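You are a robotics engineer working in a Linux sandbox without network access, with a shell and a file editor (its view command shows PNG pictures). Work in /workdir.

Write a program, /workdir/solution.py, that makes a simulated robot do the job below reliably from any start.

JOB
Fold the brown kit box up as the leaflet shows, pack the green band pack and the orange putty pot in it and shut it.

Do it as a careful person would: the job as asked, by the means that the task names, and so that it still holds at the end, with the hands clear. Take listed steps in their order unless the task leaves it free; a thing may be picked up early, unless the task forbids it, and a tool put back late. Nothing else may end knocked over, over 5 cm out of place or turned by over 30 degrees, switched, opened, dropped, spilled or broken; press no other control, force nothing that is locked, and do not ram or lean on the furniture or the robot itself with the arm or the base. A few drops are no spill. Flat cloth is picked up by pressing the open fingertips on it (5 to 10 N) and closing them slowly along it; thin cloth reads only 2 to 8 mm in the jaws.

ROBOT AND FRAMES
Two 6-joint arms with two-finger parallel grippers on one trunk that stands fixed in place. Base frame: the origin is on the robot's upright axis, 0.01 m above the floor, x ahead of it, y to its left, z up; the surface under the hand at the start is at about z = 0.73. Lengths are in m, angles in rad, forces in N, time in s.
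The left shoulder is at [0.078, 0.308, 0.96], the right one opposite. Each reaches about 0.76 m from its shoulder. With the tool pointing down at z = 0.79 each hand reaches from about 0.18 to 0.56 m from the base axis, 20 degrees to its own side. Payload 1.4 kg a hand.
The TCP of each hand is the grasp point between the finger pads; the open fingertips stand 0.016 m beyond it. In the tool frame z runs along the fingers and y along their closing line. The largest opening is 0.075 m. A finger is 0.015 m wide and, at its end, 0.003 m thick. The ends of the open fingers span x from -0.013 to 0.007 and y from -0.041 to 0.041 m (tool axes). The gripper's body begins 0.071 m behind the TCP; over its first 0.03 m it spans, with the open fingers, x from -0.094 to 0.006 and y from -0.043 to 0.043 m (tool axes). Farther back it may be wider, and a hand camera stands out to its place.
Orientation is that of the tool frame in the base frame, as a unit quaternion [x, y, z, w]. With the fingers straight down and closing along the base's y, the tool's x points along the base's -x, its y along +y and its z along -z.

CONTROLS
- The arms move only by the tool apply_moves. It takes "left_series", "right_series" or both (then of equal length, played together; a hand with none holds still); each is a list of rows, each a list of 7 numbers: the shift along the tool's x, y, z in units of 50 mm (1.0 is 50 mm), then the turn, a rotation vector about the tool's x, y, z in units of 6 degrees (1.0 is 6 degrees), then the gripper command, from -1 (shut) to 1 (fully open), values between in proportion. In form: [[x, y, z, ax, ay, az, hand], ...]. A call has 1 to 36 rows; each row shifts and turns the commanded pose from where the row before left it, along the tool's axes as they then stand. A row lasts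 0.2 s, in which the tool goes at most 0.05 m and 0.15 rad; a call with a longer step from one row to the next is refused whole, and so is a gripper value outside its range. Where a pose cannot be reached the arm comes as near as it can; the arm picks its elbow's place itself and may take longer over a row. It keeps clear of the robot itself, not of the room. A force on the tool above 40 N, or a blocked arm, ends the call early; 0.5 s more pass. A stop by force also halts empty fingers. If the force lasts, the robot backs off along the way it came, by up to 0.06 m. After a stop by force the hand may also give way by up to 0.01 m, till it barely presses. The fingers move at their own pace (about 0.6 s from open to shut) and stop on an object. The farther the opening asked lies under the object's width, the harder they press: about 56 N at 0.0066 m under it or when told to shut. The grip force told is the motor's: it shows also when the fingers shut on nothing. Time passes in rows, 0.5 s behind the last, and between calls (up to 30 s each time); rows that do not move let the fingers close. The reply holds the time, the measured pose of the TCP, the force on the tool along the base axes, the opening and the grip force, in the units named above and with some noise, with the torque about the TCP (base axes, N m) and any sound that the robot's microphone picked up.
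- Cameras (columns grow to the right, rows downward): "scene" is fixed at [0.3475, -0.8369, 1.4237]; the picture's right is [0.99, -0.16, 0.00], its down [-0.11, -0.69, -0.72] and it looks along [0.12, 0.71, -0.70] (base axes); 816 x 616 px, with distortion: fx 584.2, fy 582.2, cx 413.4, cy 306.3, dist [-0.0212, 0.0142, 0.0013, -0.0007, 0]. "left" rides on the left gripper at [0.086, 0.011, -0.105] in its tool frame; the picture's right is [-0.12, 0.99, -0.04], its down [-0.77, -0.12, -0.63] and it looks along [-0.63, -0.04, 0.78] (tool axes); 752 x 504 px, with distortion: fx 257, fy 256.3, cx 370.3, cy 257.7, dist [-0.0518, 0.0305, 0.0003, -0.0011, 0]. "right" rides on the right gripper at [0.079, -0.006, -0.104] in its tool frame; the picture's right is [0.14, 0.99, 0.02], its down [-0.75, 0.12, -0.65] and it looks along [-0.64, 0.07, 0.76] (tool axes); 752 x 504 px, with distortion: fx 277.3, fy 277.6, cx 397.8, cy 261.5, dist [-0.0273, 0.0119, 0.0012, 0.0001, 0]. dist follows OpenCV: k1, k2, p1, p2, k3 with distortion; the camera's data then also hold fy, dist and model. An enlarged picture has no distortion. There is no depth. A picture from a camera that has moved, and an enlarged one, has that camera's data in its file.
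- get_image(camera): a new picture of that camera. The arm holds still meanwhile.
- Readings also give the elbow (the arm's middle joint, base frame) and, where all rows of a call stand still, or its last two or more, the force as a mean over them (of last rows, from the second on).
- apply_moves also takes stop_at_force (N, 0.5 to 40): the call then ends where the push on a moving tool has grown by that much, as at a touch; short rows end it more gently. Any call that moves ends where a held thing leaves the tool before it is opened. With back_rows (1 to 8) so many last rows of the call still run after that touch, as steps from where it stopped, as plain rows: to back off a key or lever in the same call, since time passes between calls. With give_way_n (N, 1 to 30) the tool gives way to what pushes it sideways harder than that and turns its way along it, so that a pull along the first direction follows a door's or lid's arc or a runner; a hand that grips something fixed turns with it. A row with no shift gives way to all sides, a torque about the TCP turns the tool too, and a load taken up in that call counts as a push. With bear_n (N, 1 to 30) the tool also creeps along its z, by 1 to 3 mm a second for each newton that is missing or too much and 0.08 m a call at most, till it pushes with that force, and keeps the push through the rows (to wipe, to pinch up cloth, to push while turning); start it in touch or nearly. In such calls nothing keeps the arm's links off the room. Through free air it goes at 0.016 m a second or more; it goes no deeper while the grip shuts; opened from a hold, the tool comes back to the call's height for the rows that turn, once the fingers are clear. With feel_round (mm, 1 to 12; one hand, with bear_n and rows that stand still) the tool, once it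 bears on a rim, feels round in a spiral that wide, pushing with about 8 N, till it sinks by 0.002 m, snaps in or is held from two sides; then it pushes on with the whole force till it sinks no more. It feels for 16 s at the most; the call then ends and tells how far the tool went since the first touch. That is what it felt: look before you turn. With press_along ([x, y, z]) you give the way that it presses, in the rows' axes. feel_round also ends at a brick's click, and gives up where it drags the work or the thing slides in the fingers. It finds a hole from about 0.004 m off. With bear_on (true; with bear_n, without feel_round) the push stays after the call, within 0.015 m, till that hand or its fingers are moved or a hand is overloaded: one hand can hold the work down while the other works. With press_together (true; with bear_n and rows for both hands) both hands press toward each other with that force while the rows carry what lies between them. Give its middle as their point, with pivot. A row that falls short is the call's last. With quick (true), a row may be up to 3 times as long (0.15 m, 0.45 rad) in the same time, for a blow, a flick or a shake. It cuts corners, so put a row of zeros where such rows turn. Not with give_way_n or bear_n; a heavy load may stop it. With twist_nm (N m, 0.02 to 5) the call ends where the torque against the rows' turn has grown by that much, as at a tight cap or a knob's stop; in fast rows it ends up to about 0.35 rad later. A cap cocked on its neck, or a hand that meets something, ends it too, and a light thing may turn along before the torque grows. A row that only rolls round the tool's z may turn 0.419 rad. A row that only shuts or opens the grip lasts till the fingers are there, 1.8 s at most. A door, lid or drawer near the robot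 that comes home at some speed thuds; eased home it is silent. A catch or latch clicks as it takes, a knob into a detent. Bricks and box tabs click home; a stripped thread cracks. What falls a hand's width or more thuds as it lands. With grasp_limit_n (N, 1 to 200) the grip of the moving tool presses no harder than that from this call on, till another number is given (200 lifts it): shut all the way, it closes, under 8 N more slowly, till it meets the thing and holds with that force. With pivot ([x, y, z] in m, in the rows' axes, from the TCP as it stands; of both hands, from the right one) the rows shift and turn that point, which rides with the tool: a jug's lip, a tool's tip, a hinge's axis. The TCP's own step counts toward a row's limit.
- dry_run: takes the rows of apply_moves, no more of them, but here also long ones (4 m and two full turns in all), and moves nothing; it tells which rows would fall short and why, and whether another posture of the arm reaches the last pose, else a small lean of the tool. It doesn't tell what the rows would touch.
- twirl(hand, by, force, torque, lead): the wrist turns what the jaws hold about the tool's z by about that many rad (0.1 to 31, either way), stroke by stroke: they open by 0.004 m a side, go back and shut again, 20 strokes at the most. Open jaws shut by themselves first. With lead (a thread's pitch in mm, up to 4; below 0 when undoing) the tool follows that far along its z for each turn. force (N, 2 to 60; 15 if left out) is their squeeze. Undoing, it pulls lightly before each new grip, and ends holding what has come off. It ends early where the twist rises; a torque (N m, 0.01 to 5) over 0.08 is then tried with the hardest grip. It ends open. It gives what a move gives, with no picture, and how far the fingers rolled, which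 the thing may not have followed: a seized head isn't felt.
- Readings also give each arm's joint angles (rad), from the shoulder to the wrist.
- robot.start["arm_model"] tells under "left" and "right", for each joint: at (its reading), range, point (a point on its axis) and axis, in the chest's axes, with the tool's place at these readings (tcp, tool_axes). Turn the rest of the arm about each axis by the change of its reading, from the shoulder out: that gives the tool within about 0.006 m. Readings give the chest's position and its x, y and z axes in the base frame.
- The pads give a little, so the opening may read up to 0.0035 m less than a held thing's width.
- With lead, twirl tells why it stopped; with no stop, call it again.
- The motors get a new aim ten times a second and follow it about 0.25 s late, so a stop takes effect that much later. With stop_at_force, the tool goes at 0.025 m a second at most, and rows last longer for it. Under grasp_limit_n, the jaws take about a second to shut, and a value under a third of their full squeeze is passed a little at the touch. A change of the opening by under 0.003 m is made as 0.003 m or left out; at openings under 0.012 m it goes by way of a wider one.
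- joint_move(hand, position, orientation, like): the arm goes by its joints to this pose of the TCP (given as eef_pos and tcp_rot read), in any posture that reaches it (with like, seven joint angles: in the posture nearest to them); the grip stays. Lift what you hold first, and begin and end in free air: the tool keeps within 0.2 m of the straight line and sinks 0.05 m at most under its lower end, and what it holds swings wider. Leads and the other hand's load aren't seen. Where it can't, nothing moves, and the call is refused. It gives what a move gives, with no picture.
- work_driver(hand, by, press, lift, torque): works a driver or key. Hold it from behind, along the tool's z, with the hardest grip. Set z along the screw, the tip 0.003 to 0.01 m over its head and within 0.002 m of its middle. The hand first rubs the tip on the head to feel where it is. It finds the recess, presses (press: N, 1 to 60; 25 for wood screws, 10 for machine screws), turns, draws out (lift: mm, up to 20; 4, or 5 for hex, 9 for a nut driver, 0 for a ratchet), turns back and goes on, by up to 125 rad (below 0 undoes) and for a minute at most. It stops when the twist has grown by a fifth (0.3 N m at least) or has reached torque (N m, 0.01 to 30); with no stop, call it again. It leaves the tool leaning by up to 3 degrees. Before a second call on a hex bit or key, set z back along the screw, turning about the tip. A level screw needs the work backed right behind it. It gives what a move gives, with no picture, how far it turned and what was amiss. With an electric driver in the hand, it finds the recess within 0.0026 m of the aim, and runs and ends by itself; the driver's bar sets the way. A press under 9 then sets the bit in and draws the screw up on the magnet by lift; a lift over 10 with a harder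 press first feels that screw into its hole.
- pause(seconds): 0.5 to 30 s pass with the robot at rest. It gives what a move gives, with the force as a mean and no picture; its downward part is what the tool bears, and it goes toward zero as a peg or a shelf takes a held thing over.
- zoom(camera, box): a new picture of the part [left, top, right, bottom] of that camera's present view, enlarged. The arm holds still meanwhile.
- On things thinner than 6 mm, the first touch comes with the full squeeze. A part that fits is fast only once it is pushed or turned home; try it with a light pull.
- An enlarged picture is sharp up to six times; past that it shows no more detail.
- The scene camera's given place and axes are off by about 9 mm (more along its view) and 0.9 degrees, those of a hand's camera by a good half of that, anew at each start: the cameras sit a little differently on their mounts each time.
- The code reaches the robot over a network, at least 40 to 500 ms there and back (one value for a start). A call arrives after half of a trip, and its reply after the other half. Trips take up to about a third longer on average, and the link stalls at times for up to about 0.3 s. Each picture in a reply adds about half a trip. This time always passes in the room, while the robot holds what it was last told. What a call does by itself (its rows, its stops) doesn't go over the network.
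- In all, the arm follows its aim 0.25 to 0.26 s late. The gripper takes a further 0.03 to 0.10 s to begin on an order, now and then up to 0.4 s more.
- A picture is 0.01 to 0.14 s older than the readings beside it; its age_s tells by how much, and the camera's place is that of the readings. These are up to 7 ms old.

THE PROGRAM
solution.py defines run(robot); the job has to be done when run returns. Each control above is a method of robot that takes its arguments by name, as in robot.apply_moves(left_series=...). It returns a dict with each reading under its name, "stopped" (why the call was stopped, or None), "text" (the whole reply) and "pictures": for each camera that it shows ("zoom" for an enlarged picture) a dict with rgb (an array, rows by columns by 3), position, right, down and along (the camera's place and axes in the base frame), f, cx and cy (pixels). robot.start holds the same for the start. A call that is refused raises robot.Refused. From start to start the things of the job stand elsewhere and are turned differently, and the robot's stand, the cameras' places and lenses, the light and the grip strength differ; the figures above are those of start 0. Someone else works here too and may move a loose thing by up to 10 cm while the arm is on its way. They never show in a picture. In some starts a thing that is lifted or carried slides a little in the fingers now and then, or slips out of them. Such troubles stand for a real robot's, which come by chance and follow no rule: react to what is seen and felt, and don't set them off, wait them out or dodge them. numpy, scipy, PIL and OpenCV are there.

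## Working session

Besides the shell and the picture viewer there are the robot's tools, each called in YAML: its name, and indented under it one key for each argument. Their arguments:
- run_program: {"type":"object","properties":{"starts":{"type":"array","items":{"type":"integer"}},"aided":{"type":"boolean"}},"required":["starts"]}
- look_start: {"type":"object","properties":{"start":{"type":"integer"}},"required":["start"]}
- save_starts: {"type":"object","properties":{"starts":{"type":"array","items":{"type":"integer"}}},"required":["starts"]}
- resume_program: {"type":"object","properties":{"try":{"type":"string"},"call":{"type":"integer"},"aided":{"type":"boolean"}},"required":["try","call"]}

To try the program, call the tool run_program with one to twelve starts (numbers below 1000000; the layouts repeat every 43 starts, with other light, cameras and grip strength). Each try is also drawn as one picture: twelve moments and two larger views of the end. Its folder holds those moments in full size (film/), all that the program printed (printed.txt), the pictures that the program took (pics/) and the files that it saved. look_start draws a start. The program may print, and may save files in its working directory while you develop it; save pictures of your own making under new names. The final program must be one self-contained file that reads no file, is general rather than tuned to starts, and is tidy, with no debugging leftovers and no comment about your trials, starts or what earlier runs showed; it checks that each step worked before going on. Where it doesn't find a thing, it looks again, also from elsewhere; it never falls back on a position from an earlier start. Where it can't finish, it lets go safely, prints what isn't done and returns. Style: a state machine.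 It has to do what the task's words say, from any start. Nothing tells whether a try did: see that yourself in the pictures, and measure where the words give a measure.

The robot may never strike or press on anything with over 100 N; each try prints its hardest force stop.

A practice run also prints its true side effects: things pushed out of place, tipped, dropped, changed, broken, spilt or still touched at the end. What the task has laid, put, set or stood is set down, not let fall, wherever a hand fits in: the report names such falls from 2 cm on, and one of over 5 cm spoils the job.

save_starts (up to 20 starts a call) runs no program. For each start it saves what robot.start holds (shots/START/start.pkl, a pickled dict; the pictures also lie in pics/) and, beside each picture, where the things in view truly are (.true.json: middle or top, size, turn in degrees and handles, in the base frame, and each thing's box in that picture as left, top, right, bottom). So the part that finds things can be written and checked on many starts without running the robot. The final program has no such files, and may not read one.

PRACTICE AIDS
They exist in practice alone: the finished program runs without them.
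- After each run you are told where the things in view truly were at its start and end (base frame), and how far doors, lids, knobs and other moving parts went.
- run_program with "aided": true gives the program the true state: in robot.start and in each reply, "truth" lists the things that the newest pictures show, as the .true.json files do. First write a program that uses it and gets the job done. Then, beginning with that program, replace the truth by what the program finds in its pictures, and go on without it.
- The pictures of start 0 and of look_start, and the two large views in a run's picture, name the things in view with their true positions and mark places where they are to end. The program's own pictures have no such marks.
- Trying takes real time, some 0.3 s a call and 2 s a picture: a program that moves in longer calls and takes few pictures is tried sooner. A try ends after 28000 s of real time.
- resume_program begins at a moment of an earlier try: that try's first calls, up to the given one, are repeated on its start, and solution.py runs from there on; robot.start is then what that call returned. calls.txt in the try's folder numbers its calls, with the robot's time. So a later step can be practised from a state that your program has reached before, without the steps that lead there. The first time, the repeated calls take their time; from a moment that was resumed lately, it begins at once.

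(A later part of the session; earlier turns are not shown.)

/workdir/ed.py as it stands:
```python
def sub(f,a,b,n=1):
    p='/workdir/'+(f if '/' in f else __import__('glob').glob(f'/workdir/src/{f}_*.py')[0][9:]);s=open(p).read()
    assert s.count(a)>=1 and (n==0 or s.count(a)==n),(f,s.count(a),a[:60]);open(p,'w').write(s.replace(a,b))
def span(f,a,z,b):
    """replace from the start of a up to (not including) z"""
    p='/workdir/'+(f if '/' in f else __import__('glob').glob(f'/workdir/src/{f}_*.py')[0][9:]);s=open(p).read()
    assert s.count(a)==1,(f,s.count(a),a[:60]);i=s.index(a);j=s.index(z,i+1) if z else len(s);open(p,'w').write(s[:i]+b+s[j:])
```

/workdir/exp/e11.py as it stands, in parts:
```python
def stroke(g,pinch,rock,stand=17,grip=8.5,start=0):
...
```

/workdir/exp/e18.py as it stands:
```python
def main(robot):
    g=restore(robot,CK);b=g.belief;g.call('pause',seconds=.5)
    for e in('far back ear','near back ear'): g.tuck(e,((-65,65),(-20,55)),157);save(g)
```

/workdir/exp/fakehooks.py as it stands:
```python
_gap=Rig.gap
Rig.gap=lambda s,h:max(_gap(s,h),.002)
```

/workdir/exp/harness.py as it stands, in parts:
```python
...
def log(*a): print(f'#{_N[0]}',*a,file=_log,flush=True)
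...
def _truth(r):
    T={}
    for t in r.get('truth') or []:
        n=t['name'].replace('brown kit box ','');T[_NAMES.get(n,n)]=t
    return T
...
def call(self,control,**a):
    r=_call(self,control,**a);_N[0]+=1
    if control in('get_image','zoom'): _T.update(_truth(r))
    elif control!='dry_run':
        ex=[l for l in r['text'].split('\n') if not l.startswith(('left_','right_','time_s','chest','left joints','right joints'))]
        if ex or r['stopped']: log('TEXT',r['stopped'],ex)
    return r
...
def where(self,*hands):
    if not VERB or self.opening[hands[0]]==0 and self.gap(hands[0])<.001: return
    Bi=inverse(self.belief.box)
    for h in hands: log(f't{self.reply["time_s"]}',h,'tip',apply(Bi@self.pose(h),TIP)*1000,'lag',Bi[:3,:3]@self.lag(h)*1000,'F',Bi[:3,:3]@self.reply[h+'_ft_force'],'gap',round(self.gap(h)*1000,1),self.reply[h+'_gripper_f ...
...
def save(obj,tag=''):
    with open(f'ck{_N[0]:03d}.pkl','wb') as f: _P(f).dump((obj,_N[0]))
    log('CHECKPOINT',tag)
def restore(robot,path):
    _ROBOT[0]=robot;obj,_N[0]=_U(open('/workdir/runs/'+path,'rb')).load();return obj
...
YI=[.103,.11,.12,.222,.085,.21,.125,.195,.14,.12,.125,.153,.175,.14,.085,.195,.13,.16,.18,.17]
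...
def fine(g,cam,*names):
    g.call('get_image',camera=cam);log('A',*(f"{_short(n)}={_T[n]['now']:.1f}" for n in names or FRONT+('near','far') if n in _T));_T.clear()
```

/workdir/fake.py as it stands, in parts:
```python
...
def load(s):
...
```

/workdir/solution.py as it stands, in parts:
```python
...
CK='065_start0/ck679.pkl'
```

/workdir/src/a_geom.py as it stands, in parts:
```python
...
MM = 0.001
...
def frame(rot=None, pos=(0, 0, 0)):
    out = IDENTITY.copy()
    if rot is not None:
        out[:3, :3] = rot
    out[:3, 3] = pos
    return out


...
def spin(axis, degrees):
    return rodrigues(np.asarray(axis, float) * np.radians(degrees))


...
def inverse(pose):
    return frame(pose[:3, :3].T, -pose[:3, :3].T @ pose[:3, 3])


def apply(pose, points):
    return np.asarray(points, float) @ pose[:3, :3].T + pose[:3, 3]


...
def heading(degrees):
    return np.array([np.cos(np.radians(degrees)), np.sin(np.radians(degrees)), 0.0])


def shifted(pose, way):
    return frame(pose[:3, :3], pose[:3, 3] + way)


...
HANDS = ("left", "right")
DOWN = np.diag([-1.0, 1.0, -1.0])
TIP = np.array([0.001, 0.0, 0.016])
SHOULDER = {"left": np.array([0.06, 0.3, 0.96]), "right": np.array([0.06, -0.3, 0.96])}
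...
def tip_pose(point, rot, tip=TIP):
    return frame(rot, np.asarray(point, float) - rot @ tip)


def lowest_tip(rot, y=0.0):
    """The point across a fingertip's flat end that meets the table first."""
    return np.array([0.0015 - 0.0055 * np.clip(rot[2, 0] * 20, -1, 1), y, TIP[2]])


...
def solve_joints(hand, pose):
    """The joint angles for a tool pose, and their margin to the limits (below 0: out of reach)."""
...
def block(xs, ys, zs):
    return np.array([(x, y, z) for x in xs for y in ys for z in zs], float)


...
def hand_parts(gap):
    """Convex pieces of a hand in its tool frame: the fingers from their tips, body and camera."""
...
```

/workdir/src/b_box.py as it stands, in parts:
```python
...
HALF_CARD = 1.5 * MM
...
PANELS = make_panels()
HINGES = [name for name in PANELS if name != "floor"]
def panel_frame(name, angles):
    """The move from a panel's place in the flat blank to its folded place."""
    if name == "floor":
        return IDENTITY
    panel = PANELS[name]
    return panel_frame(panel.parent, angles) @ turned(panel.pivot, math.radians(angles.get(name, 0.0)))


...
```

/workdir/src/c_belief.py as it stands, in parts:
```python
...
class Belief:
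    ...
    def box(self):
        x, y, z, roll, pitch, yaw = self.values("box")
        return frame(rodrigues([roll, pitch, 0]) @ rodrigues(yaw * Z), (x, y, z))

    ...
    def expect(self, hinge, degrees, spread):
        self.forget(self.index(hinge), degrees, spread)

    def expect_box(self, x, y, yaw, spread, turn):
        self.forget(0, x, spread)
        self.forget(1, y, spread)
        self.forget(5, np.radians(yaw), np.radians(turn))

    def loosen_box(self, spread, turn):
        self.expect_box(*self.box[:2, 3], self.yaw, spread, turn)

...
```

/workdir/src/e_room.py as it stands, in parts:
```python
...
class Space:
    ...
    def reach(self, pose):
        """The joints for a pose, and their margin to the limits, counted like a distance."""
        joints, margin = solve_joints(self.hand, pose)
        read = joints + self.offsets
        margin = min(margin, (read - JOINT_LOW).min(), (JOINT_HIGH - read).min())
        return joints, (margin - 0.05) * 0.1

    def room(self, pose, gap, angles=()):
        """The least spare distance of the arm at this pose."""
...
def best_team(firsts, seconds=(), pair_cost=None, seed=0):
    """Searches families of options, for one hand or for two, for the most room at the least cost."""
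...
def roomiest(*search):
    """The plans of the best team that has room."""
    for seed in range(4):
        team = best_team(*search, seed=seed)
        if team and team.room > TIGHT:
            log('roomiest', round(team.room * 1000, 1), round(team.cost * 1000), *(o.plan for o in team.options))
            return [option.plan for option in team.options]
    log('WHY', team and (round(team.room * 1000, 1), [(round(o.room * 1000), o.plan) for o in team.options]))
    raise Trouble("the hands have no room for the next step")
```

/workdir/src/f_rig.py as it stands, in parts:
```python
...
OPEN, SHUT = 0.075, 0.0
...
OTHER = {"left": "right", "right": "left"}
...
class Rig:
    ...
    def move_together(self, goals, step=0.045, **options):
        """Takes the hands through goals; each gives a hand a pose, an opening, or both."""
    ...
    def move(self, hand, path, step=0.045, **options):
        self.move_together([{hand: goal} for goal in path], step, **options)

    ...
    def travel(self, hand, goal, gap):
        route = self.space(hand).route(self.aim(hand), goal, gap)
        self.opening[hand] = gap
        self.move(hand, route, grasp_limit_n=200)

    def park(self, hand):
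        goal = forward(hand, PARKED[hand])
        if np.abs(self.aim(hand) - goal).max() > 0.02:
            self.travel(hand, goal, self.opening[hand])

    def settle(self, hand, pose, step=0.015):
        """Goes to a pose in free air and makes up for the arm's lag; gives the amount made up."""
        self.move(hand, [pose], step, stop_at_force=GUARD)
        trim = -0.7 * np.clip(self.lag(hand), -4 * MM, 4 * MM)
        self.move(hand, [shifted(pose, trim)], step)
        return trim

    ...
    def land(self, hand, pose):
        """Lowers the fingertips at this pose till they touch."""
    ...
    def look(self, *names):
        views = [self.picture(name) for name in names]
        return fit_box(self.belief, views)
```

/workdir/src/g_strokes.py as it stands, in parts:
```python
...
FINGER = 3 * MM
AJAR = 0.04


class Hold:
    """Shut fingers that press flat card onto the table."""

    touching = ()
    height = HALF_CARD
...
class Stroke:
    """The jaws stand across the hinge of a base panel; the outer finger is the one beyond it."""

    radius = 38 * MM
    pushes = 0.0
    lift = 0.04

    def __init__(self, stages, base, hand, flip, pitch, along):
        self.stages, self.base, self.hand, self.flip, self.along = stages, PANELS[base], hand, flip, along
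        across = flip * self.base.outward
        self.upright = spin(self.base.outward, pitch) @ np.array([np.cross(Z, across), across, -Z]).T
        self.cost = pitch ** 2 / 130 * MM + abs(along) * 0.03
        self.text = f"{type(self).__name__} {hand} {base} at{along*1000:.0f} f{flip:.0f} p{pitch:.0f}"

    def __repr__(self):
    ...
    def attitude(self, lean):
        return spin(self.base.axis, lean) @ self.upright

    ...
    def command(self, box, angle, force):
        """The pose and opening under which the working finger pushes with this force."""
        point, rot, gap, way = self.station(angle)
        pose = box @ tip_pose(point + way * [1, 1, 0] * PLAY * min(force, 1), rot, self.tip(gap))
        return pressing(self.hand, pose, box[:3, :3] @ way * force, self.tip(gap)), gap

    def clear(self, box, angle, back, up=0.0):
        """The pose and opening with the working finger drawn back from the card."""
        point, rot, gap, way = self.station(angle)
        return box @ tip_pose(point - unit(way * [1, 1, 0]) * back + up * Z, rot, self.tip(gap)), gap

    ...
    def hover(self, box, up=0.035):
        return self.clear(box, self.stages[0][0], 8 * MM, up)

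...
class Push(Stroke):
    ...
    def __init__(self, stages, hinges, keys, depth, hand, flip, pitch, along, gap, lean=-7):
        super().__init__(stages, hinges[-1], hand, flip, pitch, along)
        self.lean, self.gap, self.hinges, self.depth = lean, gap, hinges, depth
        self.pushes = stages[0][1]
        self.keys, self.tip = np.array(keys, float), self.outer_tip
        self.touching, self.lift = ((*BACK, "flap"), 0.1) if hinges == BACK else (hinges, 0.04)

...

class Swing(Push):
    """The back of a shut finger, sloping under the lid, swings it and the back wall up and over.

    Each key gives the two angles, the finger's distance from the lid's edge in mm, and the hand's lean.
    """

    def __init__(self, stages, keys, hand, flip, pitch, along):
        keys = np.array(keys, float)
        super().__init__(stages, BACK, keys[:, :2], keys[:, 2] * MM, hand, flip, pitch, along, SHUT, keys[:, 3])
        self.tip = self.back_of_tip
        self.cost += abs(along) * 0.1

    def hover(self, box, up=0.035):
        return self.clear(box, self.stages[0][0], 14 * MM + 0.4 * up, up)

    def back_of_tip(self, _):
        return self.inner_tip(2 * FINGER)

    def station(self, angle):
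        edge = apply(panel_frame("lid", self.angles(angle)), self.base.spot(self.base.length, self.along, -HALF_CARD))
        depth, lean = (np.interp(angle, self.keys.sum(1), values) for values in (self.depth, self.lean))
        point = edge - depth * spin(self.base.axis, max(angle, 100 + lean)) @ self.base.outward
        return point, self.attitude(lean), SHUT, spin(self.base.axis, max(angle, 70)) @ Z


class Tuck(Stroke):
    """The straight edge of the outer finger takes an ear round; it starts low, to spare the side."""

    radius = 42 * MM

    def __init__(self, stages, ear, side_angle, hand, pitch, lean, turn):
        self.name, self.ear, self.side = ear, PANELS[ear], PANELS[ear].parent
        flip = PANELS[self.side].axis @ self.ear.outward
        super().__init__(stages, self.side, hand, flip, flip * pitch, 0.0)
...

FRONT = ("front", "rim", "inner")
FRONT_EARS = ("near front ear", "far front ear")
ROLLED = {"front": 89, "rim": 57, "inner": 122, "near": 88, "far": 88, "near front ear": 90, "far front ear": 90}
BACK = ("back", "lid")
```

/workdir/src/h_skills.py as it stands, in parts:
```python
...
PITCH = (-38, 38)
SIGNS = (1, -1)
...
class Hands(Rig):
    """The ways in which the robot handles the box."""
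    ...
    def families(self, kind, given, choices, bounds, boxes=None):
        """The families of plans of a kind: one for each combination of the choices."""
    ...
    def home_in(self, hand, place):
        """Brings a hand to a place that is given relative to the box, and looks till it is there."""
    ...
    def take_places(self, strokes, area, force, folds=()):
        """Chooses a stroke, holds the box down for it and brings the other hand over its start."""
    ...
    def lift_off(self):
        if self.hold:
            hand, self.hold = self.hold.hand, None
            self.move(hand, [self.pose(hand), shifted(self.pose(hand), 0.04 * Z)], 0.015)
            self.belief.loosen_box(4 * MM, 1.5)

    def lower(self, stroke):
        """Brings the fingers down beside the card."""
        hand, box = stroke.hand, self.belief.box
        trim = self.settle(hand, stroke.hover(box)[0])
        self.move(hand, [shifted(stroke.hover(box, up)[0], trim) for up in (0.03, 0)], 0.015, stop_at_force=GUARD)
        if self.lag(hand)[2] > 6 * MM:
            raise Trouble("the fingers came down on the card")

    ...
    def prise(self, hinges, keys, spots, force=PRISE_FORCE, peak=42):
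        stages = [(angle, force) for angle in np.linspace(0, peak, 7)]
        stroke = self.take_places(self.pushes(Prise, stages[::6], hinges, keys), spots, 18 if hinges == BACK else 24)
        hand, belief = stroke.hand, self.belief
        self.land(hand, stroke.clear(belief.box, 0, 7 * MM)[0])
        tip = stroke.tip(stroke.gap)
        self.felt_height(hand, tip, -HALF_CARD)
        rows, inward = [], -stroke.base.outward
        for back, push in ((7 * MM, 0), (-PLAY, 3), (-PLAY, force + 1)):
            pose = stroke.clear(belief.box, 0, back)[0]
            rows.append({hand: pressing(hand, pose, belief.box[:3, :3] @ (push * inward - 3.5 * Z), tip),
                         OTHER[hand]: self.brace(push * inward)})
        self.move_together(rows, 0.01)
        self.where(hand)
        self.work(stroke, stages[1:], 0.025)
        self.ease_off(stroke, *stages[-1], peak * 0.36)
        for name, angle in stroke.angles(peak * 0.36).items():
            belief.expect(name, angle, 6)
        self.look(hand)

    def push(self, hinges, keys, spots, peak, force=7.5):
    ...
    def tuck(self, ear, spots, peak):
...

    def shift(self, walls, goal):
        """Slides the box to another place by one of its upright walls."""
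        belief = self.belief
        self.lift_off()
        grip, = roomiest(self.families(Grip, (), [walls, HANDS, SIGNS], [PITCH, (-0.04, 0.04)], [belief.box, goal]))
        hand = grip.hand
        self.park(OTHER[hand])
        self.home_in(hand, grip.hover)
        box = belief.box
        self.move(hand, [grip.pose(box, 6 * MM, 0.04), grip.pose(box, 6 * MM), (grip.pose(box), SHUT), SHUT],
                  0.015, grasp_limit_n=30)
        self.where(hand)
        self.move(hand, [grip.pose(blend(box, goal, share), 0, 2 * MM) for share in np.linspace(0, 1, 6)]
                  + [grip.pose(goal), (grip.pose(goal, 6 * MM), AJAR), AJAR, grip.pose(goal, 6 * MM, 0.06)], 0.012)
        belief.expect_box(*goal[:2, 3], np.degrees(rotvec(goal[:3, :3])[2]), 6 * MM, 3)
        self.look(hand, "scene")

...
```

```bash
cd /workdir && python3 - <<'E'
from ed import *
span('g',"class Swing(Push):","class Tuck(Stroke):",'''class Poke(Stroke):
    """The tips of shut fingers follow the outside of back wall, lid and flap; the keys' numbers stand for angles.

    A key is a panel, the tips' distances in mm from its hinge and off its outer face, the three
    angles, the hand's lean to the front and its force.
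    """

    touching = COVER

    def __init__(self, keys, hand, flip, pitch, along):
        super().__init__([(number, key[-1]) for number, key in enumerate(keys)], "lid", hand, flip, pitch, along)
        self.keys, self.cost = keys, self.cost + abs(along) * 0.3

    def tip(self, _):
        return TIP

    def between(self, number, column):
        first = min(int(number), len(self.keys) - 2)
        a, b = (np.array(column(key), float) for key in self.keys[first:first + 2])
        return a + (b - a) * (number - first)

    def angles(self, number):
        return dict(zip(COVER, self.between(number, lambda key: key[3])))

    def station(self, number):
        def spot(key):
            pose = panel_frame(key[0], self.angles(number))
            point = apply(pose, PANELS[key[0]].spot(key[1] * MM, 0, -key[2] * MM - HALF_CARD - FINGER))
            return point + self.along * X, pose[:3, 2]

        point, way = self.between(number, spot)
        return point, self.attitude(self.between(number, lambda key: key[4])), SHUT, way

    def hover(self, box, up=0.035):
        return self.clear(box, 0, 0, up)

    def leg(self, first, last):
        """The stages from one key to another."""
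        return [(number, self.between(number, lambda key: key[5])) for number in np.arange(first, last + 0.1, 0.25)]


''')
sub('g','''FRONT = ("front", "rim", "inner")
FRONT_EARS = ("near front ear", "far front ear")
ROLLED = {"front": 89, "rim": 57, "inner": 122, "near": 88, "far": 88, "near front ear": 90, "far front ear": 90}
BACK = ("back", "lid")
''','''class Carry:
    """The jaws take an item by its sides and set it down level in one half of the box."""

    touching = ()

    def __init__(self, item, hand, half, flip, about, turn, pitch, roll, x, y, twist):
        self.item, self.hand, self.half = item, hand, half
        rot = spin(Z, flip + turn) @ spin(X, roll) @ spin(Y, pitch) @ DOWN
        self.wide, self.slack = min(item.size[1] + 22 * MM, OPEN), item.size[1] + 10 * MM
        low = rot @ (lowest_tip(rot, -np.sign(rot[2, 1]) * self.wide / 2) - TIP)
        self.local = tip_pose(-low[2] * Z + rot[:, 2] * [1, 1, 0] * 9 * MM, rot, TIP - 4 * MM * X * (1 - abs(rot[2, 0])))
        self.local[2, 3] = -(rot @ TIP + low)[2]
        self.place = frame(spin(Z, about + twist), (half * x, y, HALF_CARD))
        self.cost = (pitch ** 2 / 130 + roll ** 2 / 8) * MM
        self.text = f"Carry {hand} {item.name} h{half} t{flip+turn:.0f} p{pitch:.0f} r{roll:.0f} {x*1000:.0f},{y*1000:.0f} {about+twist:.0f}"

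    def __repr__(self):
        return self.text

    def taking(self, up):
        return shifted(self.item.pose @ self.local, up * Z)

    def setting(self, box, up):
        return shifted(box @ self.place @ self.local, up * Z)

    def stands(self, box):
        for up in (3 * MM, 0.07):
            yield self.taking(up), self.wide, ()
            yield self.setting(box, up), self.slack, ()
''')
sub('g','''AJAR = 0.04
''','''AJAR = 0.04
FRONT = ("front", "rim", "inner")
FRONT_EARS = ("near front ear", "far front ear")
ROLLED = {"front": 89, "rim": 57, "inner": 122, "near": 88, "far": 88, "near front ear": 90, "far front ear": 90}
COVER = ("back", "lid", "flap")
LID = ("lid",)
''')
sub('g','''((*BACK, "flap"), 0.1) if hinges == BACK''','''(COVER, 0.1) if hinges == LID''')
sub('h','hinges == BACK','hinges == LID',2)
sub('h','''    def shift(self, walls, goal):''','''    def pokes(self, keys, hand):
        return self.families(Poke, (keys, hand), [SIGNS], [PITCH, (-0.03, 0.03)])

    def follow(self, poke, first, last, step=0.015):
        self.move(poke.hand, [poke.command(self.belief.box, *stage) for stage in poke.leg(first, last)], step)

    def raise_back(self):
        """Swings the lid up from under its edge, slides down behind it and pushes the back wall upright."""
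        belief = self.belief
        now = *_, flap = [belief.angles[name] for name in COVER]
        _, y, z = apply(panel_frame("lid", belief.angles), PANELS["flap"].hinge) / MM
        keys = [("floor", y - 32, -max(z - 18, 12), now, -28, 0), ("lid", 140, 17, now, -28, 1.5),
                ("lid", 134, 10, (4, 30, flap), -35, 1), ("lid", 131, 0, (14, 34, flap), -50, 0.6),
                ("lid", 131, 0, (19, 37, flap), -62, 0.4), ("lid", 30, 0, (22, 46, flap), -62, 0.5),
                ("lid", 8, 0, (55, 32, flap), -58, 1), ("back", 44, 0, (72, 28, flap), -50, 1.5),
                ("back", 44, 0, (91, 28, flap), -35, 2.5), ("back", 50, 0, (55, 25, flap), -55, 0),
                ("floor", -200, -65, (45, 22, flap), -45, 0)]
        poke = self.take_places(self.pokes(keys, "right"), ((-45, 45), (20, 50)), 14, {"back": 91, "lid": 29})
        self.lower(poke)
        for k in range(8):
            self.follow(poke, k, k+1);fine(self,'right',*COVER)
        self.call("pause", seconds=4);fine(self,'right',*COVER)
        self.follow(poke, 8, 10)
        self.lift_off()
        belief.expect("back", 45, 10)
        belief.expect("lid", 22, 10)
        self.look("left")

    def shut_lid(self):
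        """One hand brings the lid over and then backs the box; the other bends the flap in and presses the lid home."""
        belief = self.belief
        now = *_, flap = [belief.angles[name] for name in COVER]
        over, bent, entered = (90, 56, flap), (90, 56, 115), (90, 76, 106)
        back_keys = [("lid", 115, 25, now, -45, 0), ("lid", 115, 0, now, -45, 0.3),
                     ("lid", 115, 0, (78, 44, flap), -25, 0.4), ("lid", 115, 0, over, -25, 0.4),
                     ("lid", 105, 18, over, -25, 0), ("lid", -10, 18, over, -25, 0),
                     ("back", 42, 14, over, -25, 0), ("back", 42, 0, over, -25, 0)]
        front_keys = [("flap", 28, 15, over, 25, 0), ("flap", 28, 0, over, 25, 1), ("flap", 28, 0, bent, 35, 3),
                      ("flap", 28, 0, (90, 66, 115), 35, 3), ("flap", 28, 0, entered, 35, 2.5),
                      ("flap", 22, 18, entered, 35, 0), ("lid", 165, 22, entered, 25, 0),
                      ("lid", 135, 22, entered, 15, 0), ("lid", 135, 0, entered, 15, 1),
                      ("lid", 135, 0, (90, 91, 90), 15, 8), ("lid", 135, 45, (90, 90, 90), 15, 0)]
        back, = roomiest(self.pokes(back_keys, "right"))
        front, = roomiest(self.pokes(front_keys, "left"))
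        self.park("left")
        self.home_in("right", back.hover)
        self.follow(back, 0, 3)
        for name, angle in zip(COVER, over):
            belief.expect(name, angle, 4)
        belief.loosen_box(6 * MM, 2)
        self.home_in("left", front.hover)
        save(self)
        self.follow(front, 0, 1, 0.008);fine(self,'left',*COVER)
        self.follow(back, 4, 7);fine(self,'left',*COVER)
        for k in (1,2,3):
            self.move_together([{"left": front.command(belief.box, number, force), "right": back.command(belief.box, 7, force)}
                                for number, force in front.leg(k, k+1)], 0.008)
            log((apply(inverse(belief.box)@self.pose('left'),TIP)-front.station(k+1)[0])*1000,(apply(inverse(belief.box)@self.pose('right'),TIP)-back.station(7)[0])*1000);fine(self,'left',*COVER)
        self.move_together([{"left": front.command(belief.box, 5, 0), "right": back.command(belief.box, 6, 0)}], 0.008);fine(self,'left',*COVER)
        self.follow(front, 5, 9, 0.01);fine(self,'left',*COVER)
        self.follow(front, 9, 10, 0.01);fine(self,'left',*COVER)

    def pack(self, item, halves):
        turns, twists = ((-90, 90), (-90, 90)) if item.round else ((0, 0), (-8, 8))
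        spots = ((36 * MM, 44 * MM), (-0.025, 0.025)) if item.round else ((28 * MM, 42 * MM), (-0.006, 0.006))
        carry, = roomiest(self.families(Carry, (item,), [HANDS, halves, (0, 180), (90, -90)],
                                        [turns, (-50, 50), (-10, 10), *spots, twists]))
        hand, belief = carry.hand, self.belief
        self.park(OTHER[hand])
        self.travel(hand, carry.taking(0.07), carry.wide)
        self.land(hand, carry.taking(0))
        self.move(hand, [carry.taking(3 * MM), SHUT, SHUT], 0.01, grasp_limit_n=12)
        self.where(hand)
        self.move(hand, [carry.taking(0.07), carry.setting(belief.box, 0.075)], 0.025)
        self.look(hand)
        trim = self.settle(hand, carry.setting(belief.box, 0.07))
        self.move(hand, [shifted(carry.setting(belief.box, 2 * MM), trim)], 0.012)
        self.where(hand)
        self.move(hand, [carry.slack, carry.slack, shifted(carry.setting(belief.box, 0.07), trim)], 0.015)
        return carry.half

    def shift(self, walls, goal):''')
open('exp/harness.py','a').write('''class Item:
    def __init__(s,name,t,g):
        s.name=name;s.round=name=='pot';s.size=np.array((56,56,24) if s.round else(100,46,18))*MM
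        s.pose=frame(spin(Z,t['yaw']),(*t['centre'][:2],g.table+.01))
''')
E
cat > tmp/p5.py <<'E'
import sys;sys.path.insert(0,'/workdir')
import fake,numpy as np
def job(s):
    G,r=fake.load(s);globals().update({k:v for k,v in G.items() if k[:2]!='__'})
    g=Hands(r);T=_truth(r.start);b=g.belief;b.expect_box(.375,YI[s]-.19,0,.001,.1);b.mean[2]=T['B']['centre'][2]
    for n in HINGES: b.expect(n,dict(back=45,lid=24,flap=66).get(n,90),1)
    g.obstacles['left']=(block((0,1),(YI[s]+.005,1),(0,g.table+.125)),(-.02,0));out=f'{s}'
    for n,k in(('band','green band pack'),('pot','orange putty pot')):
        if k not in T: out+=' ?';continue
        item=Item(n,T[k],g)
        turns, twists = ((-90, 90), (-90, 90)) if item.round else ((0, 0), (-8, 8))
        spots = ((36 * MM, 44 * MM), (-0.025, 0.025)) if item.round else ((28 * MM, 42 * MM), (-0.006, 0.006))
        t=best_team(g.families(Carry, (item,), [HANDS, SIGNS, (0, 180), (90, -90)],[turns, (-50, 50), (-10, 10), *spots, twists]))
        out+=f" | {T[k]['centre'][:2]} {T[k]['yaw']:.0f} "+(f"{t.room*1000:.0f}/{t.cost*1000:.0f} {t.options[0].plan}"[:] if t else 'none')
    return out.replace('Carry ','')
from multiprocessing import Pool
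for o in Pool(2).imap(job,range(20)): print(o)
E
./mk exp/e18.py && python3 tmp/p5.py; python3 -c "
import json,glob
d=json.load(open(glob.glob('/workdir/shots/0/pics/*scene.true.json')[0]));print([t for t in (d if isinstance(d,list) else d['things']) if 'band' in t['name'] or 'goods' in t['name']])"
```

```text
0 | [0.556, 0.026] 94 3/28 right band h1 t180 p13 r10 34,6 91 | [0.591, -0.101] 96 9/11 right pot h1 t-37 p-27 r-2 36,8 60
1 | [0.562, 0.032] 136 -25/102 left band h1 t180 p-19 r10 35,-1 86 | [0.577, -0.098] 116 12/9 right pot h1 t-49 p-26 r-3 36,5 69
2 | [0.61, 0.029] -65 -37/151 left band h1 t180 p19 r1 40,3 -98 | [0.621, -0.087] -177 -2/28 right pot h-1 t182 p-32 r2 40,25 -52
3 | [0.636, 0.085] -70 -17/75 left band h1 t0 p-35 r9 28,-3 -83 | [0.671, -0.005] -156 -13/70 right pot h1 t184 p-49 r-6 40,-1 -46
4 | [0.607, 0.01] -83 -38/163 right band h1 t0 p15 r10 29,-6 82 | [0.64, -0.081] -60 -24/96 right pot h-1 t-54 p27 r-2 44,7 0
5 | [0.614, 0.173] 96 -38/147 left band h1 t180 p-12 r4 29,6 94 | [0.596, 0.072] -12 4/22 left pot h1 t-24 p-36 r3 36,-6 -34
6 | [0.682, 0.009] 100 none | [0.656, -0.105] -60 -34/141 right pot h-1 t-61 p25 r-2 39,-6 0
7 | [0.514, 0.027] 102 -11/44 left band h1 t180 p-19 r-3 28,6 97 | [0.531, -0.071] 116 5/18 right pot h1 t-27 p-28 r4 40,-16 0
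8 | [0.519, -0.016] 83 -5/36 left band h1 t180 p-35 r-1 31,6 96 | [0.52, -0.129] -70 9/6 right pot h-1 t50 p-8 r1 40,6 -51
9 | [0.657, 0.011] -90 none | [0.635, -0.112] -140 0/24 right pot h1 t162 p-31 r2 40,7 -151
10 | [0.686, -0.003] -87 none | [0.675, -0.12] -61 none
11 | [0.606, 0.036] 111 -28/112 left band h1 t0 p22 r1 33,-5 82 | [0.574, -0.08] -146 4/19 right pot h-1 t-76 p3 r-8 36,24 18
12 | [0.686, 0.11] -92 none | [0.701, 0.01] 167 none
13 | [0.637, 0.04] -50 -31/121 left band h1 t0 p-35 r9 29,-4 -82 | [0.635, -0.067] -7 -3/38 right pot h1 t7 p-43 r3 40,-4 -6
14 | [0.55, -0.056] -134 -0/21 right band h1 t180 p-19 r1 33,3 98 | [0.532, -0.176] -48 8/6 right pot h-1 t40 p-7 r2 42,5 -38
15 | [0.64, 0.066] 105 -27/109 left band h-1 t0 p21 r-9 33,-5 82 | [0.646, -0.069] 53 -5/41 right pot h-1 t-43 p-37 r6 36,-6 84
16 | [0.536, 0.025] -74 -8/47 right band h-1 t0 p9 r10 38,6 -82 | [0.528, -0.076] -15 10/8 right pot h-1 t-3 p-14 r4 36,-0 30
17 | [0.578, 0.037] -101 -19/83 left band h-1 t180 p13 r-10 30,3 -98 | [0.548, -0.053] 44 6/14 right pot h1 t-42 p-28 r-1 36,13 64
18 | [0.558, 0.099] -78 -10/42 left band h1 t180 p-2 r-1 38,2 98 | [0.54, -0.03] 172 1/20 right pot h-1 t202 p-26 r-0 42,12 -48
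19 | [0.555, 0.123] -98 5/18 left band h1 t0 p3 r8 36,6 -98 | [0.537, 0.02] 139 15/5 left pot h1 t203 p-24 r1 38,-7 155
[{'name': 'green band pack', 'centre': [0.556, 0.026, 0.749], 'size': [0.1, 0.046, 0.018], 'yaw': 94.0, 'tilt': 0, 'foot_top_z': [0.74, 0.758], 'box': [440, 224, 476, 261]}]
```

```bash
cd /workdir && cat > tmp/p6.py <<'E'
import sys;sys.path.insert(0,'/workdir')
import fake,numpy as np
def job(s):
    G,r=fake.load(s);globals().update({k:v for k,v in G.items() if k[:2]!='__'})
    T=_truth(r.start);tb=T['B']['centre'][2]-.0015;out=f'{s}'
    for n,k in(('band','green band pack'),('pot','orange putty pot')):
        c=np.array([*T[k]['centre'][:2],tb+.012]);res=[]
        for lim in ((10,15,8),(22,25,12)):
          best=(-9,)
          for h in HANDS:
            for yaw in ([T[k]['yaw']+f+d for f in(0,180) for d in(-lim[0],0,lim[0])] if n=='band' else range(0,360,10)):
              for p in range(-52,53,4):
                for ro in(-lim[2],0,lim[2]):
                    rot=spin(Z,yaw)@spin(X,ro)@spin(Y,p)@DOWN;ax=heading(T[k]['yaw'])
                    at=c+(ax*np.sign(ax@(SHOULDER[h]-c))*lim[1]*MM if n=='band' else 0)+abs(rot[2,1])*.036*Z
                    pose=tip_pose(at+rot[:,2]*[1,1,0]*.008,rot);m=solve_joints(h,pose)[1]*.1-.005
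                    m=min(m,.012)
                    if m-abs(p)*1e-5>best[0]:
                        m=min(m,apply(pose,hand_parts(.07))[4:,:,2].min()-tb-.006)-abs(p)*1e-5
                        if m>best[0]: best=(m,h[0],round(yaw%360),p,ro)
          res.append(f'{best[0]*1000:.0f}{best[1]} y{best[2]} p{best[3]}')
        out+=f" | {c[0]:.2f} "+', '.join(res)
    return out
from multiprocessing import Pool
for o in Pool(2).imap(job,range(20)): print(o)
E
python3 tmp/p6.py
```

```text
0 | 0.56 12l y84 p0, 12l y72 p0 | 0.59 12r y130 p8, 12r y120 p0
1 | 0.56 12l y306 p-20, 12l y294 p-12 | 0.58 12r y130 p0, 12r y110 p0
2 | 0.61 12l y295 p-32, 12l y273 p-28 | 0.62 12r y0 p-32, 12r y0 p-28
3 | 0.64 12l y300 p-32, 12l y290 p-28 | 0.67 5r y40 p-48, 8r y10 p-48
4 | 0.61 12l y287 p-36, 12l y299 p-28 | 0.64 12r y0 p-36, 12r y50 p-32
5 | 0.61 12l y96 p8, 12l y96 p0 | 0.60 12l y90 p24, 12l y90 p8
6 | 0.68 -27l y110 p44, 6l y302 p-48 | 0.66 12r y0 p-36, 12r y0 p-36
7 | 0.51 12r y292 p0, 12l y80 p0 | 0.53 12r y100 p0, 12r y80 p0
8 | 0.52 12l y73 p0, 12l y61 p0 | 0.52 12r y60 p0, 12r y50 p0
9 | 0.66 -27l y100 p52, 12l y292 p-48 | 0.64 12r y0 p-32, 12r y0 p-32
10 | 0.69 -38l y103 p40, -7l y295 p-52 | 0.68 12r y0 p-40, 12r y0 p-40
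11 | 0.61 12l y301 p-28, 12l y89 p12 | 0.57 12r y130 p4, 12r y110 p0
12 | 0.69 -39l y278 p-52, 2l y290 p-52 | 0.70 -20l y330 p-52, -10l y350 p-52
13 | 0.64 12l y300 p-36, 12l y288 p-32 | 0.64 12r y0 p-36, 12r y0 p-36
14 | 0.55 12r y56 p-12, 12r y68 p-8 | 0.53 12r y50 p0, 12r y40 p0
15 | 0.64 12l y295 p-40, 12l y307 p-32 | 0.65 12r y0 p-40, 12r y0 p-36
16 | 0.54 12l y276 p-12, 12l y264 p0 | 0.53 12r y90 p0, 12r y80 p0
17 | 0.58 12l y89 p12, 12l y79 p8 | 0.55 12r y120 p0, 12r y110 p0
18 | 0.56 12l y272 p-4, 12l y260 p0 | 0.54 12r y130 p0, 12r y110 p0
19 | 0.56 12l y252 p0, 12l y240 p0 | 0.54 12l y80 p0, 12l y50 p0
```

```bash
cd /workdir && cat > exp/e18.py <<'E'
def item(g,n):
    t=dict(band=dict(centre=[.548,.026],yaw=94),pot=dict(centre=[.583,-.101],yaw=0))[n];return Item(n,t,g)
def steps(g):
    K=[(0,),(180,)];b=g.belief
    def pack2():
        h=g.pack(item(g,'band'),SIGNS);g.pack(item(g,'pot'),[-h]);g.look('right','scene')
    return [lambda:g.push(('flap',),K,((-65,65),(-230,-160)),115,6),
     *[lambda e=e:g.tuck(e,((-65,65),(-20,55)),152) for e in('far back ear','near back ear')],
     lambda:g.shift(['near','far'],frame(spin(Z,0),(.37,g.yi-.18,b.box[2,3]))),
     lambda:g.prise(LID,K,((-45,45),(20,50)),7,40),g.raise_back,pack2,g.shut_lid]
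def main(robot):
    g=restore(robot,CK);g.call('pause',seconds=.5);globals()['TIGHT']=-.008
    for i,f in list(enumerate(steps(g)))[getattr(g,'step2',0):]:
        globals()['VERB']=i>3
        f();g.step2=i+1;save(g,g.step2)
    for h in HANDS: g.park(h)
    g.call('pause',seconds=20);fine(g,'scene',*HINGES)
E
python3 - <<'E'
from ed import *
sub('h',"self.land(hand, stroke.clear(belief.box, 0, 7 * MM)[0])","self.land(hand, stroke.hover(belief.box, 0)[0])")
sub('g',"""        return self.clear(box, self.stages[0][0], 8 * MM, up)""","""        return self.clear(box, self.stages[0][0], self.berth, up)""")
sub('g',"""    lift = 0.04
""","""    berth, lift = 8 * MM, 0.04
""")
sub('g',"""        self.touching, self.lift = (COVER, 0.1) if hinges == LID else (hinges, 0.04)
""","""        self.touching = hinges
        if hinges == LID:
            self.touching, self.berth, self.lift = COVER, 25 * MM, 0.1
""")
E
./mk exp/e18.py 054_start0/ck535.pkl
```

```text
(no output)
```

resume_program:
  try: "054_start0"
  call: 535
  aided: true

```text
start 0: the program ran to its end; ended at 1108 s after 122 calls; force stops 0; side effects: kit box is still touched; picture: runs/067_start0/film.png
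truly, at the start (base frame, m): brown kit box middle [0.387, -0.178, 0.732], turned -168.0 degrees; green band pack middle [0.556, 0.026, 0.749], turned 94.0 degrees; brown kit box inside top [0.388, -0.18, 0.733], turned -168.0 degrees; orange putty pot middle [0.591, -0.101, 0.752], turned 96.0 degrees; blue lead middle [0.452, 0.393, 0.743]; brown kit box right side middle [0.272, -0.202, 0.732], turned to -0.0 degrees (shut 90.0, open 0.0); red lead middle [0.452, 0.361, 0.743]; brown kit box back wall middle [0.409, -0.284, 0.732], turned to 0.0 degrees (shut 90.0, open 0.0); brown kit box right back ear middle [0.294, -0.307, 0.732], turned to -0.0 degrees (shut 90.0, open 0.0); black lead middle [0.453, 0.33, 0.743]; brown kit box front wall middle [0.366, -0.072, 0.732], turned to 0.1 degrees (shut 90.0, open 0.0); brown kit box right front ear middle [0.25, -0.097, 0.732], turned to 0.1 degrees (shut 90.0, open 0.0); blue plug middle [0.223, 0.39, 0.747], turned 90.0 degrees; red plug middle [0.224, 0.359, 0.747], turned -88.0 degrees; yellow lead middle [0.453, 0.299, 0.743]; brown kit box wall top middle [0.36, -0.043, 0.732], turned to 0.0 degrees (shut 90.0, open 0.0)
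truly, at the end (base frame, m): brown kit box middle [0.378, -0.082, 0.732], turned -180.0 degrees; green band pack middle [0.556, 0.026, 0.749], turned 94.0 degrees; brown kit box inside top [0.378, -0.084, 0.733], turned -180.0 degrees; orange putty pot middle [0.591, -0.101, 0.752], turned 96.0 degrees; brown kit box inner wall middle [0.378, -0.007, 0.759], turned to 91.5 degrees (shut 90.0, open 0.0); brown kit box front wall middle [0.378, 0.0, 0.758], turned to 89.5 degrees (shut 90.0, open 0.0); brown kit box wall top middle [0.378, -0.003, 0.785], turned to 87.7 degrees (shut 90.0, open 0.0); brown kit box right front ear middle [0.316, -0.004, 0.758], turned to 89.6 degrees (shut 90.0, open 0.0); brown kit box left front ear middle [0.44, -0.003, 0.759], turned to 89.6 degrees (shut 90.0, open 0.0); brown kit box lid flap middle [0.38, -0.365, 0.799], turned to 66.6 degrees (shut 90.0, open 0.0); brown kit box right side middle [0.287, -0.083, 0.758], turned to 89.8 degrees (shut 90.0, open 0.0); brown kit box left side middle [0.47, -0.081, 0.758], turned to 89.1 degrees (shut 90.0, open 0.0); brown kit box right back ear middle [0.317, -0.16, 0.758], turned to 91.8 degrees (shut 90.0, open 0.0); brown kit box left back ear middle [0.442, -0.158, 0.759], turned to 93.0 degrees (shut 90.0, open 0.0); brown kit box back wall middle [0.379, -0.19, 0.732], turned to -0.0 degrees (shut 90.0, open 0.0); brown kit box lid middle [0.38, -0.29, 0.754], turned to 17.3 degrees (shut 90.0, open 0.0)
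truly, parts that move: brown kit box right side turns from 90 (shut) to 0 (open) degrees: -0 at the start, -0 to 89.8 on the way, 89.8 at the end; brown kit box back wall turns from 90 (shut) to 0 (open) degrees: 0 at the start, -0.3 to 0 on the way, -0 at the end; brown kit box right back ear turns from 90 (shut) to 0 (open) degrees: -0 at the start, -0 to 155.9 on the way, 91.8 at the end; brown kit box front wall turns from 90 (shut) to 0 (open) degrees: 0.1 at the start, 0.1 to 89.5 on the way, 89.5 at the end; brown kit box right front ear turns from 90 (shut) to 0 (open) degrees: 0.1 at the start, 0.1 to 89.6 on the way, 89.6 at the end; brown kit box wall top turns from 90 (shut) to 0 (open) degrees: 0 at the start, 0 to 87.8 on the way, 87.7 at the end; brown kit box lid turns from 90 (shut) to 0 (open) degrees: 0 at the start, 0 to 40.2 on the way, 17.3 at the end; brown kit box left lid wing turns from 90 (shut) to 0 (open) degrees: 94.9 at the start, 94.8 to 94.9 on the way, 94.8 at the end
```

```bash
cd /workdir && ./L | cut -c1-200
```

```text
/workdir/runs/067_start0
#536 roomiest 10.1 12 Push right flap at-19 f-1 p9 g40 Hold left [20 -165] lean [-19 21] x [-0.9 -0.2]
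#540 fit l132/133 box [373 -11 736] 3.7 d [-12 -3 4] 1 front=90 rim=88/88 inner=91/92 flap=15/14 near=89 nfe=90 nbe=73/72 nw=96/95 far=89/89 ffe=90/90 fbe=72/72 fw=95/95
#550 fit r72/74 box [371 -11 736] 3.6 d [-14 -2 4] 1  flap=55.1
#556 drive 76 71 2.7 2 | 87 87 3.2 2 | 103 101 3.2 2 | 115 115 3.4 2 flap=115.8
#564 fit r73/77 box [371 -11 736] 3.3 d [-14 -2 4] 0 flap=68/66
#564 CHECKPOINT 1
#564 roomiest -5.7 48 Tuck right far at0 f1 p16 t2 l-8 g0 Hold left [-52 3] lean [-20 -2] x [-0.5 -0.9]
#568 fit l115/129 box [371 -12 736] 2.7 d [-13 -5 4] 0 
#576 fit r85/98 box [373 -4 736] 3.5 d [-11 2 4] 0 
#578 fit r81/92 box [372 -4 736] 3.7 d [-12 2 4] 1  
#583 drive 88 88 1.2 2 | 104 106 1.2 3 | 122 122 1.0 2 | 138 137 1.0 2 | 152 152 1.1 2 fbe=158.9
#592 fit r79/83 box [372 -6 736] 3.5 d [-11 -0 4] 1 fbe=93/93
#592 CHECKPOINT 2
#592 roomiest 6.1 30 Tuck right near at0 f-1 p-18 t18 l-6 g0 Hold left [31 13] lean [-11 16] x [-0.9 0.3]
#596 fit l85/97 box [369 -7 736] 3.5 d [-14 -1 4] 0 
#606 fit r82/87 box [373 -3 736] 3.1 d [-10 3 4] 0  
#611 drive 89 90 1.2 2 | 106 109 1.1 1 | 125 122 0.8 5 | 138 137 1.1 2 | 152 151 1.2 1 nbe=155.9
#620 fit r74/92 box [373 -5 736] 3.1 d [-10 1 4] 0 nbe=92/92
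#620 CHECKPOINT 3
#621 roomiest 19.8 0 Grip right near at0 f1 p-1 g0
#624 fit r73/94 box [373 -0 736] 3.4 d [-10 6 4] 0 
#628 fit r77/126 s272/287 box [368 -77 736] 0.3 d [-10 5 4] 0 
#628 CHECKPOINT 4
#628 roomiest 20.2 0 Prise right lid at4 f-1 p4 g57 Hold left [-3 35] lean [-0 1] x [-0.1 1]
#633 fit l141/145 box [367 -83 736] 0.3 d [-11 -1 4] 0 
#635 fit l147/150 box [365 -83 736] 0.3 d [-13 -1 4] 0 
#645 fit r109/121 box [363 -84 736] 0.6 d [-15 -2 4] 1 
#650 t1094.2 right tip [2.3 -285.2 1.5] lag [-0.5 -2.1 3.4] F [-2.8 0.5 11.7] gap 57.4 0.0 tilt [-3.9 -6.5]
#651 t1096.5 right tip [2.2 -256.5 2.1] lag [6.2 -37.2 -4.5] F [3.1 -9.2 5.7] gap 58.1 4.6 tilt [-3.9 -6.6]
#653 t1103.0 right tip [5.2 -218.8 101.4] lag [4.9 -25.8 -2.5] F [1.3 -8 1.9] gap 57.8 3.0 tilt [-4.3 -8.2] lid=40.2 flap=68.6
#657 fit r94/106 box [363 -85 736] 0.3 d [-15 -3 4] 0 lid=18/17
#657 CHECKPOINT 5
#657 WHY (np.float64(-12.6), [(-13, Poke right lid at-1 f-1 p-6 g0), (-9, Hold left [36 37] lean [-3 11] x [-1 -0.1])])
#657 Traceback (most recent call last): >run:1838 >main:1876 >raise_back:1677 >take_places:1457 >roomiest:893
<run_path>.Trouble: the hands have no room for the next step
```

```bash
cd /workdir && cat >> exp/harness.py <<'E'
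def why(o):
    out=[]
    for k,(sp,pose,gap,an,*c) in enumerate(o.family[2](o.plan)):
        sp.last=np.ones((1,1));r=sp.room(pose,gap,an);i,j=np.unravel_index(sp.last.argmin(),sp.last.shape);q,m=sp.reach(pose);mc=min([sp.reach(x)[1]+.004 for x in c]+[1])
        if min(r,mc)<.003: out.append(f"{k}:{min(r,mc)*1000:.0f} "+('cmd' if mc<r else f'q{np.degrees(q).round()}' if m<=r else f"p{i}-{(list(PANELS)+list('P0123456789abcdefghijklmnopqrstuvwxyz'*9))[j]}" if sp.last.min()<=r else 'table'))
    return out
E
python3 - <<'E'
from ed import *
sub('e',"[(round(o.room * 1000), o.plan) for o in team.options]","[(o.plan, why(o)) for o in team.options]")
E
./mk exp/e18.py; cat > tmp/off.py <<'E'
"""python3 tmp/off.py ck 'code' : run code with g restored and moves faked"""
import os;os.environ["OMP_NUM_THREADS"]=os.environ["OPENBLAS_NUM_THREADS"]="1"
import sys;sys.path.insert(0,'/workdir');import fake
G,r=fake.load(int(sys.argv[1].split('start')[1].split('/')[0])%43);G['log']=lambda *a:print(*a);G['VERB']=0;G['fine']=G['ang']=lambda *a:0
g=G['g']=G['restore'](r,sys.argv[1]);G['b']=g.belief;r.r.update({k:v for k,v in g.reply.items() if k not in('pictures','truth')})
try: exec(sys.argv[2],G)
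except G['Trouble'] as e: print('TROUBLE',e)
E
python3 tmp/off.py 067_start0/ck657.pkl 'print(g.obstacles["right"][0].max(0)*1000);g.raise_back()'
```

```text
[1000.  -504.6  867.4]
WHY (np.float64(-12.6), [(Poke right lid at-1 f-1 p-6 g0, ['0:-13 p9-1', '1:-7 p7-flap', '4:-7 q[-22.  52.  -9.  89.  51. -47.]', '5:2 p8-lid', '11:-13 p9-1']), (Hold left [36. 37.] lean [-3. 11.] x [-1.  -0.1], ['0:-8 p5-far', '2:-9 p16-flap'])])
TROUBLE the hands have no room for the next step
```

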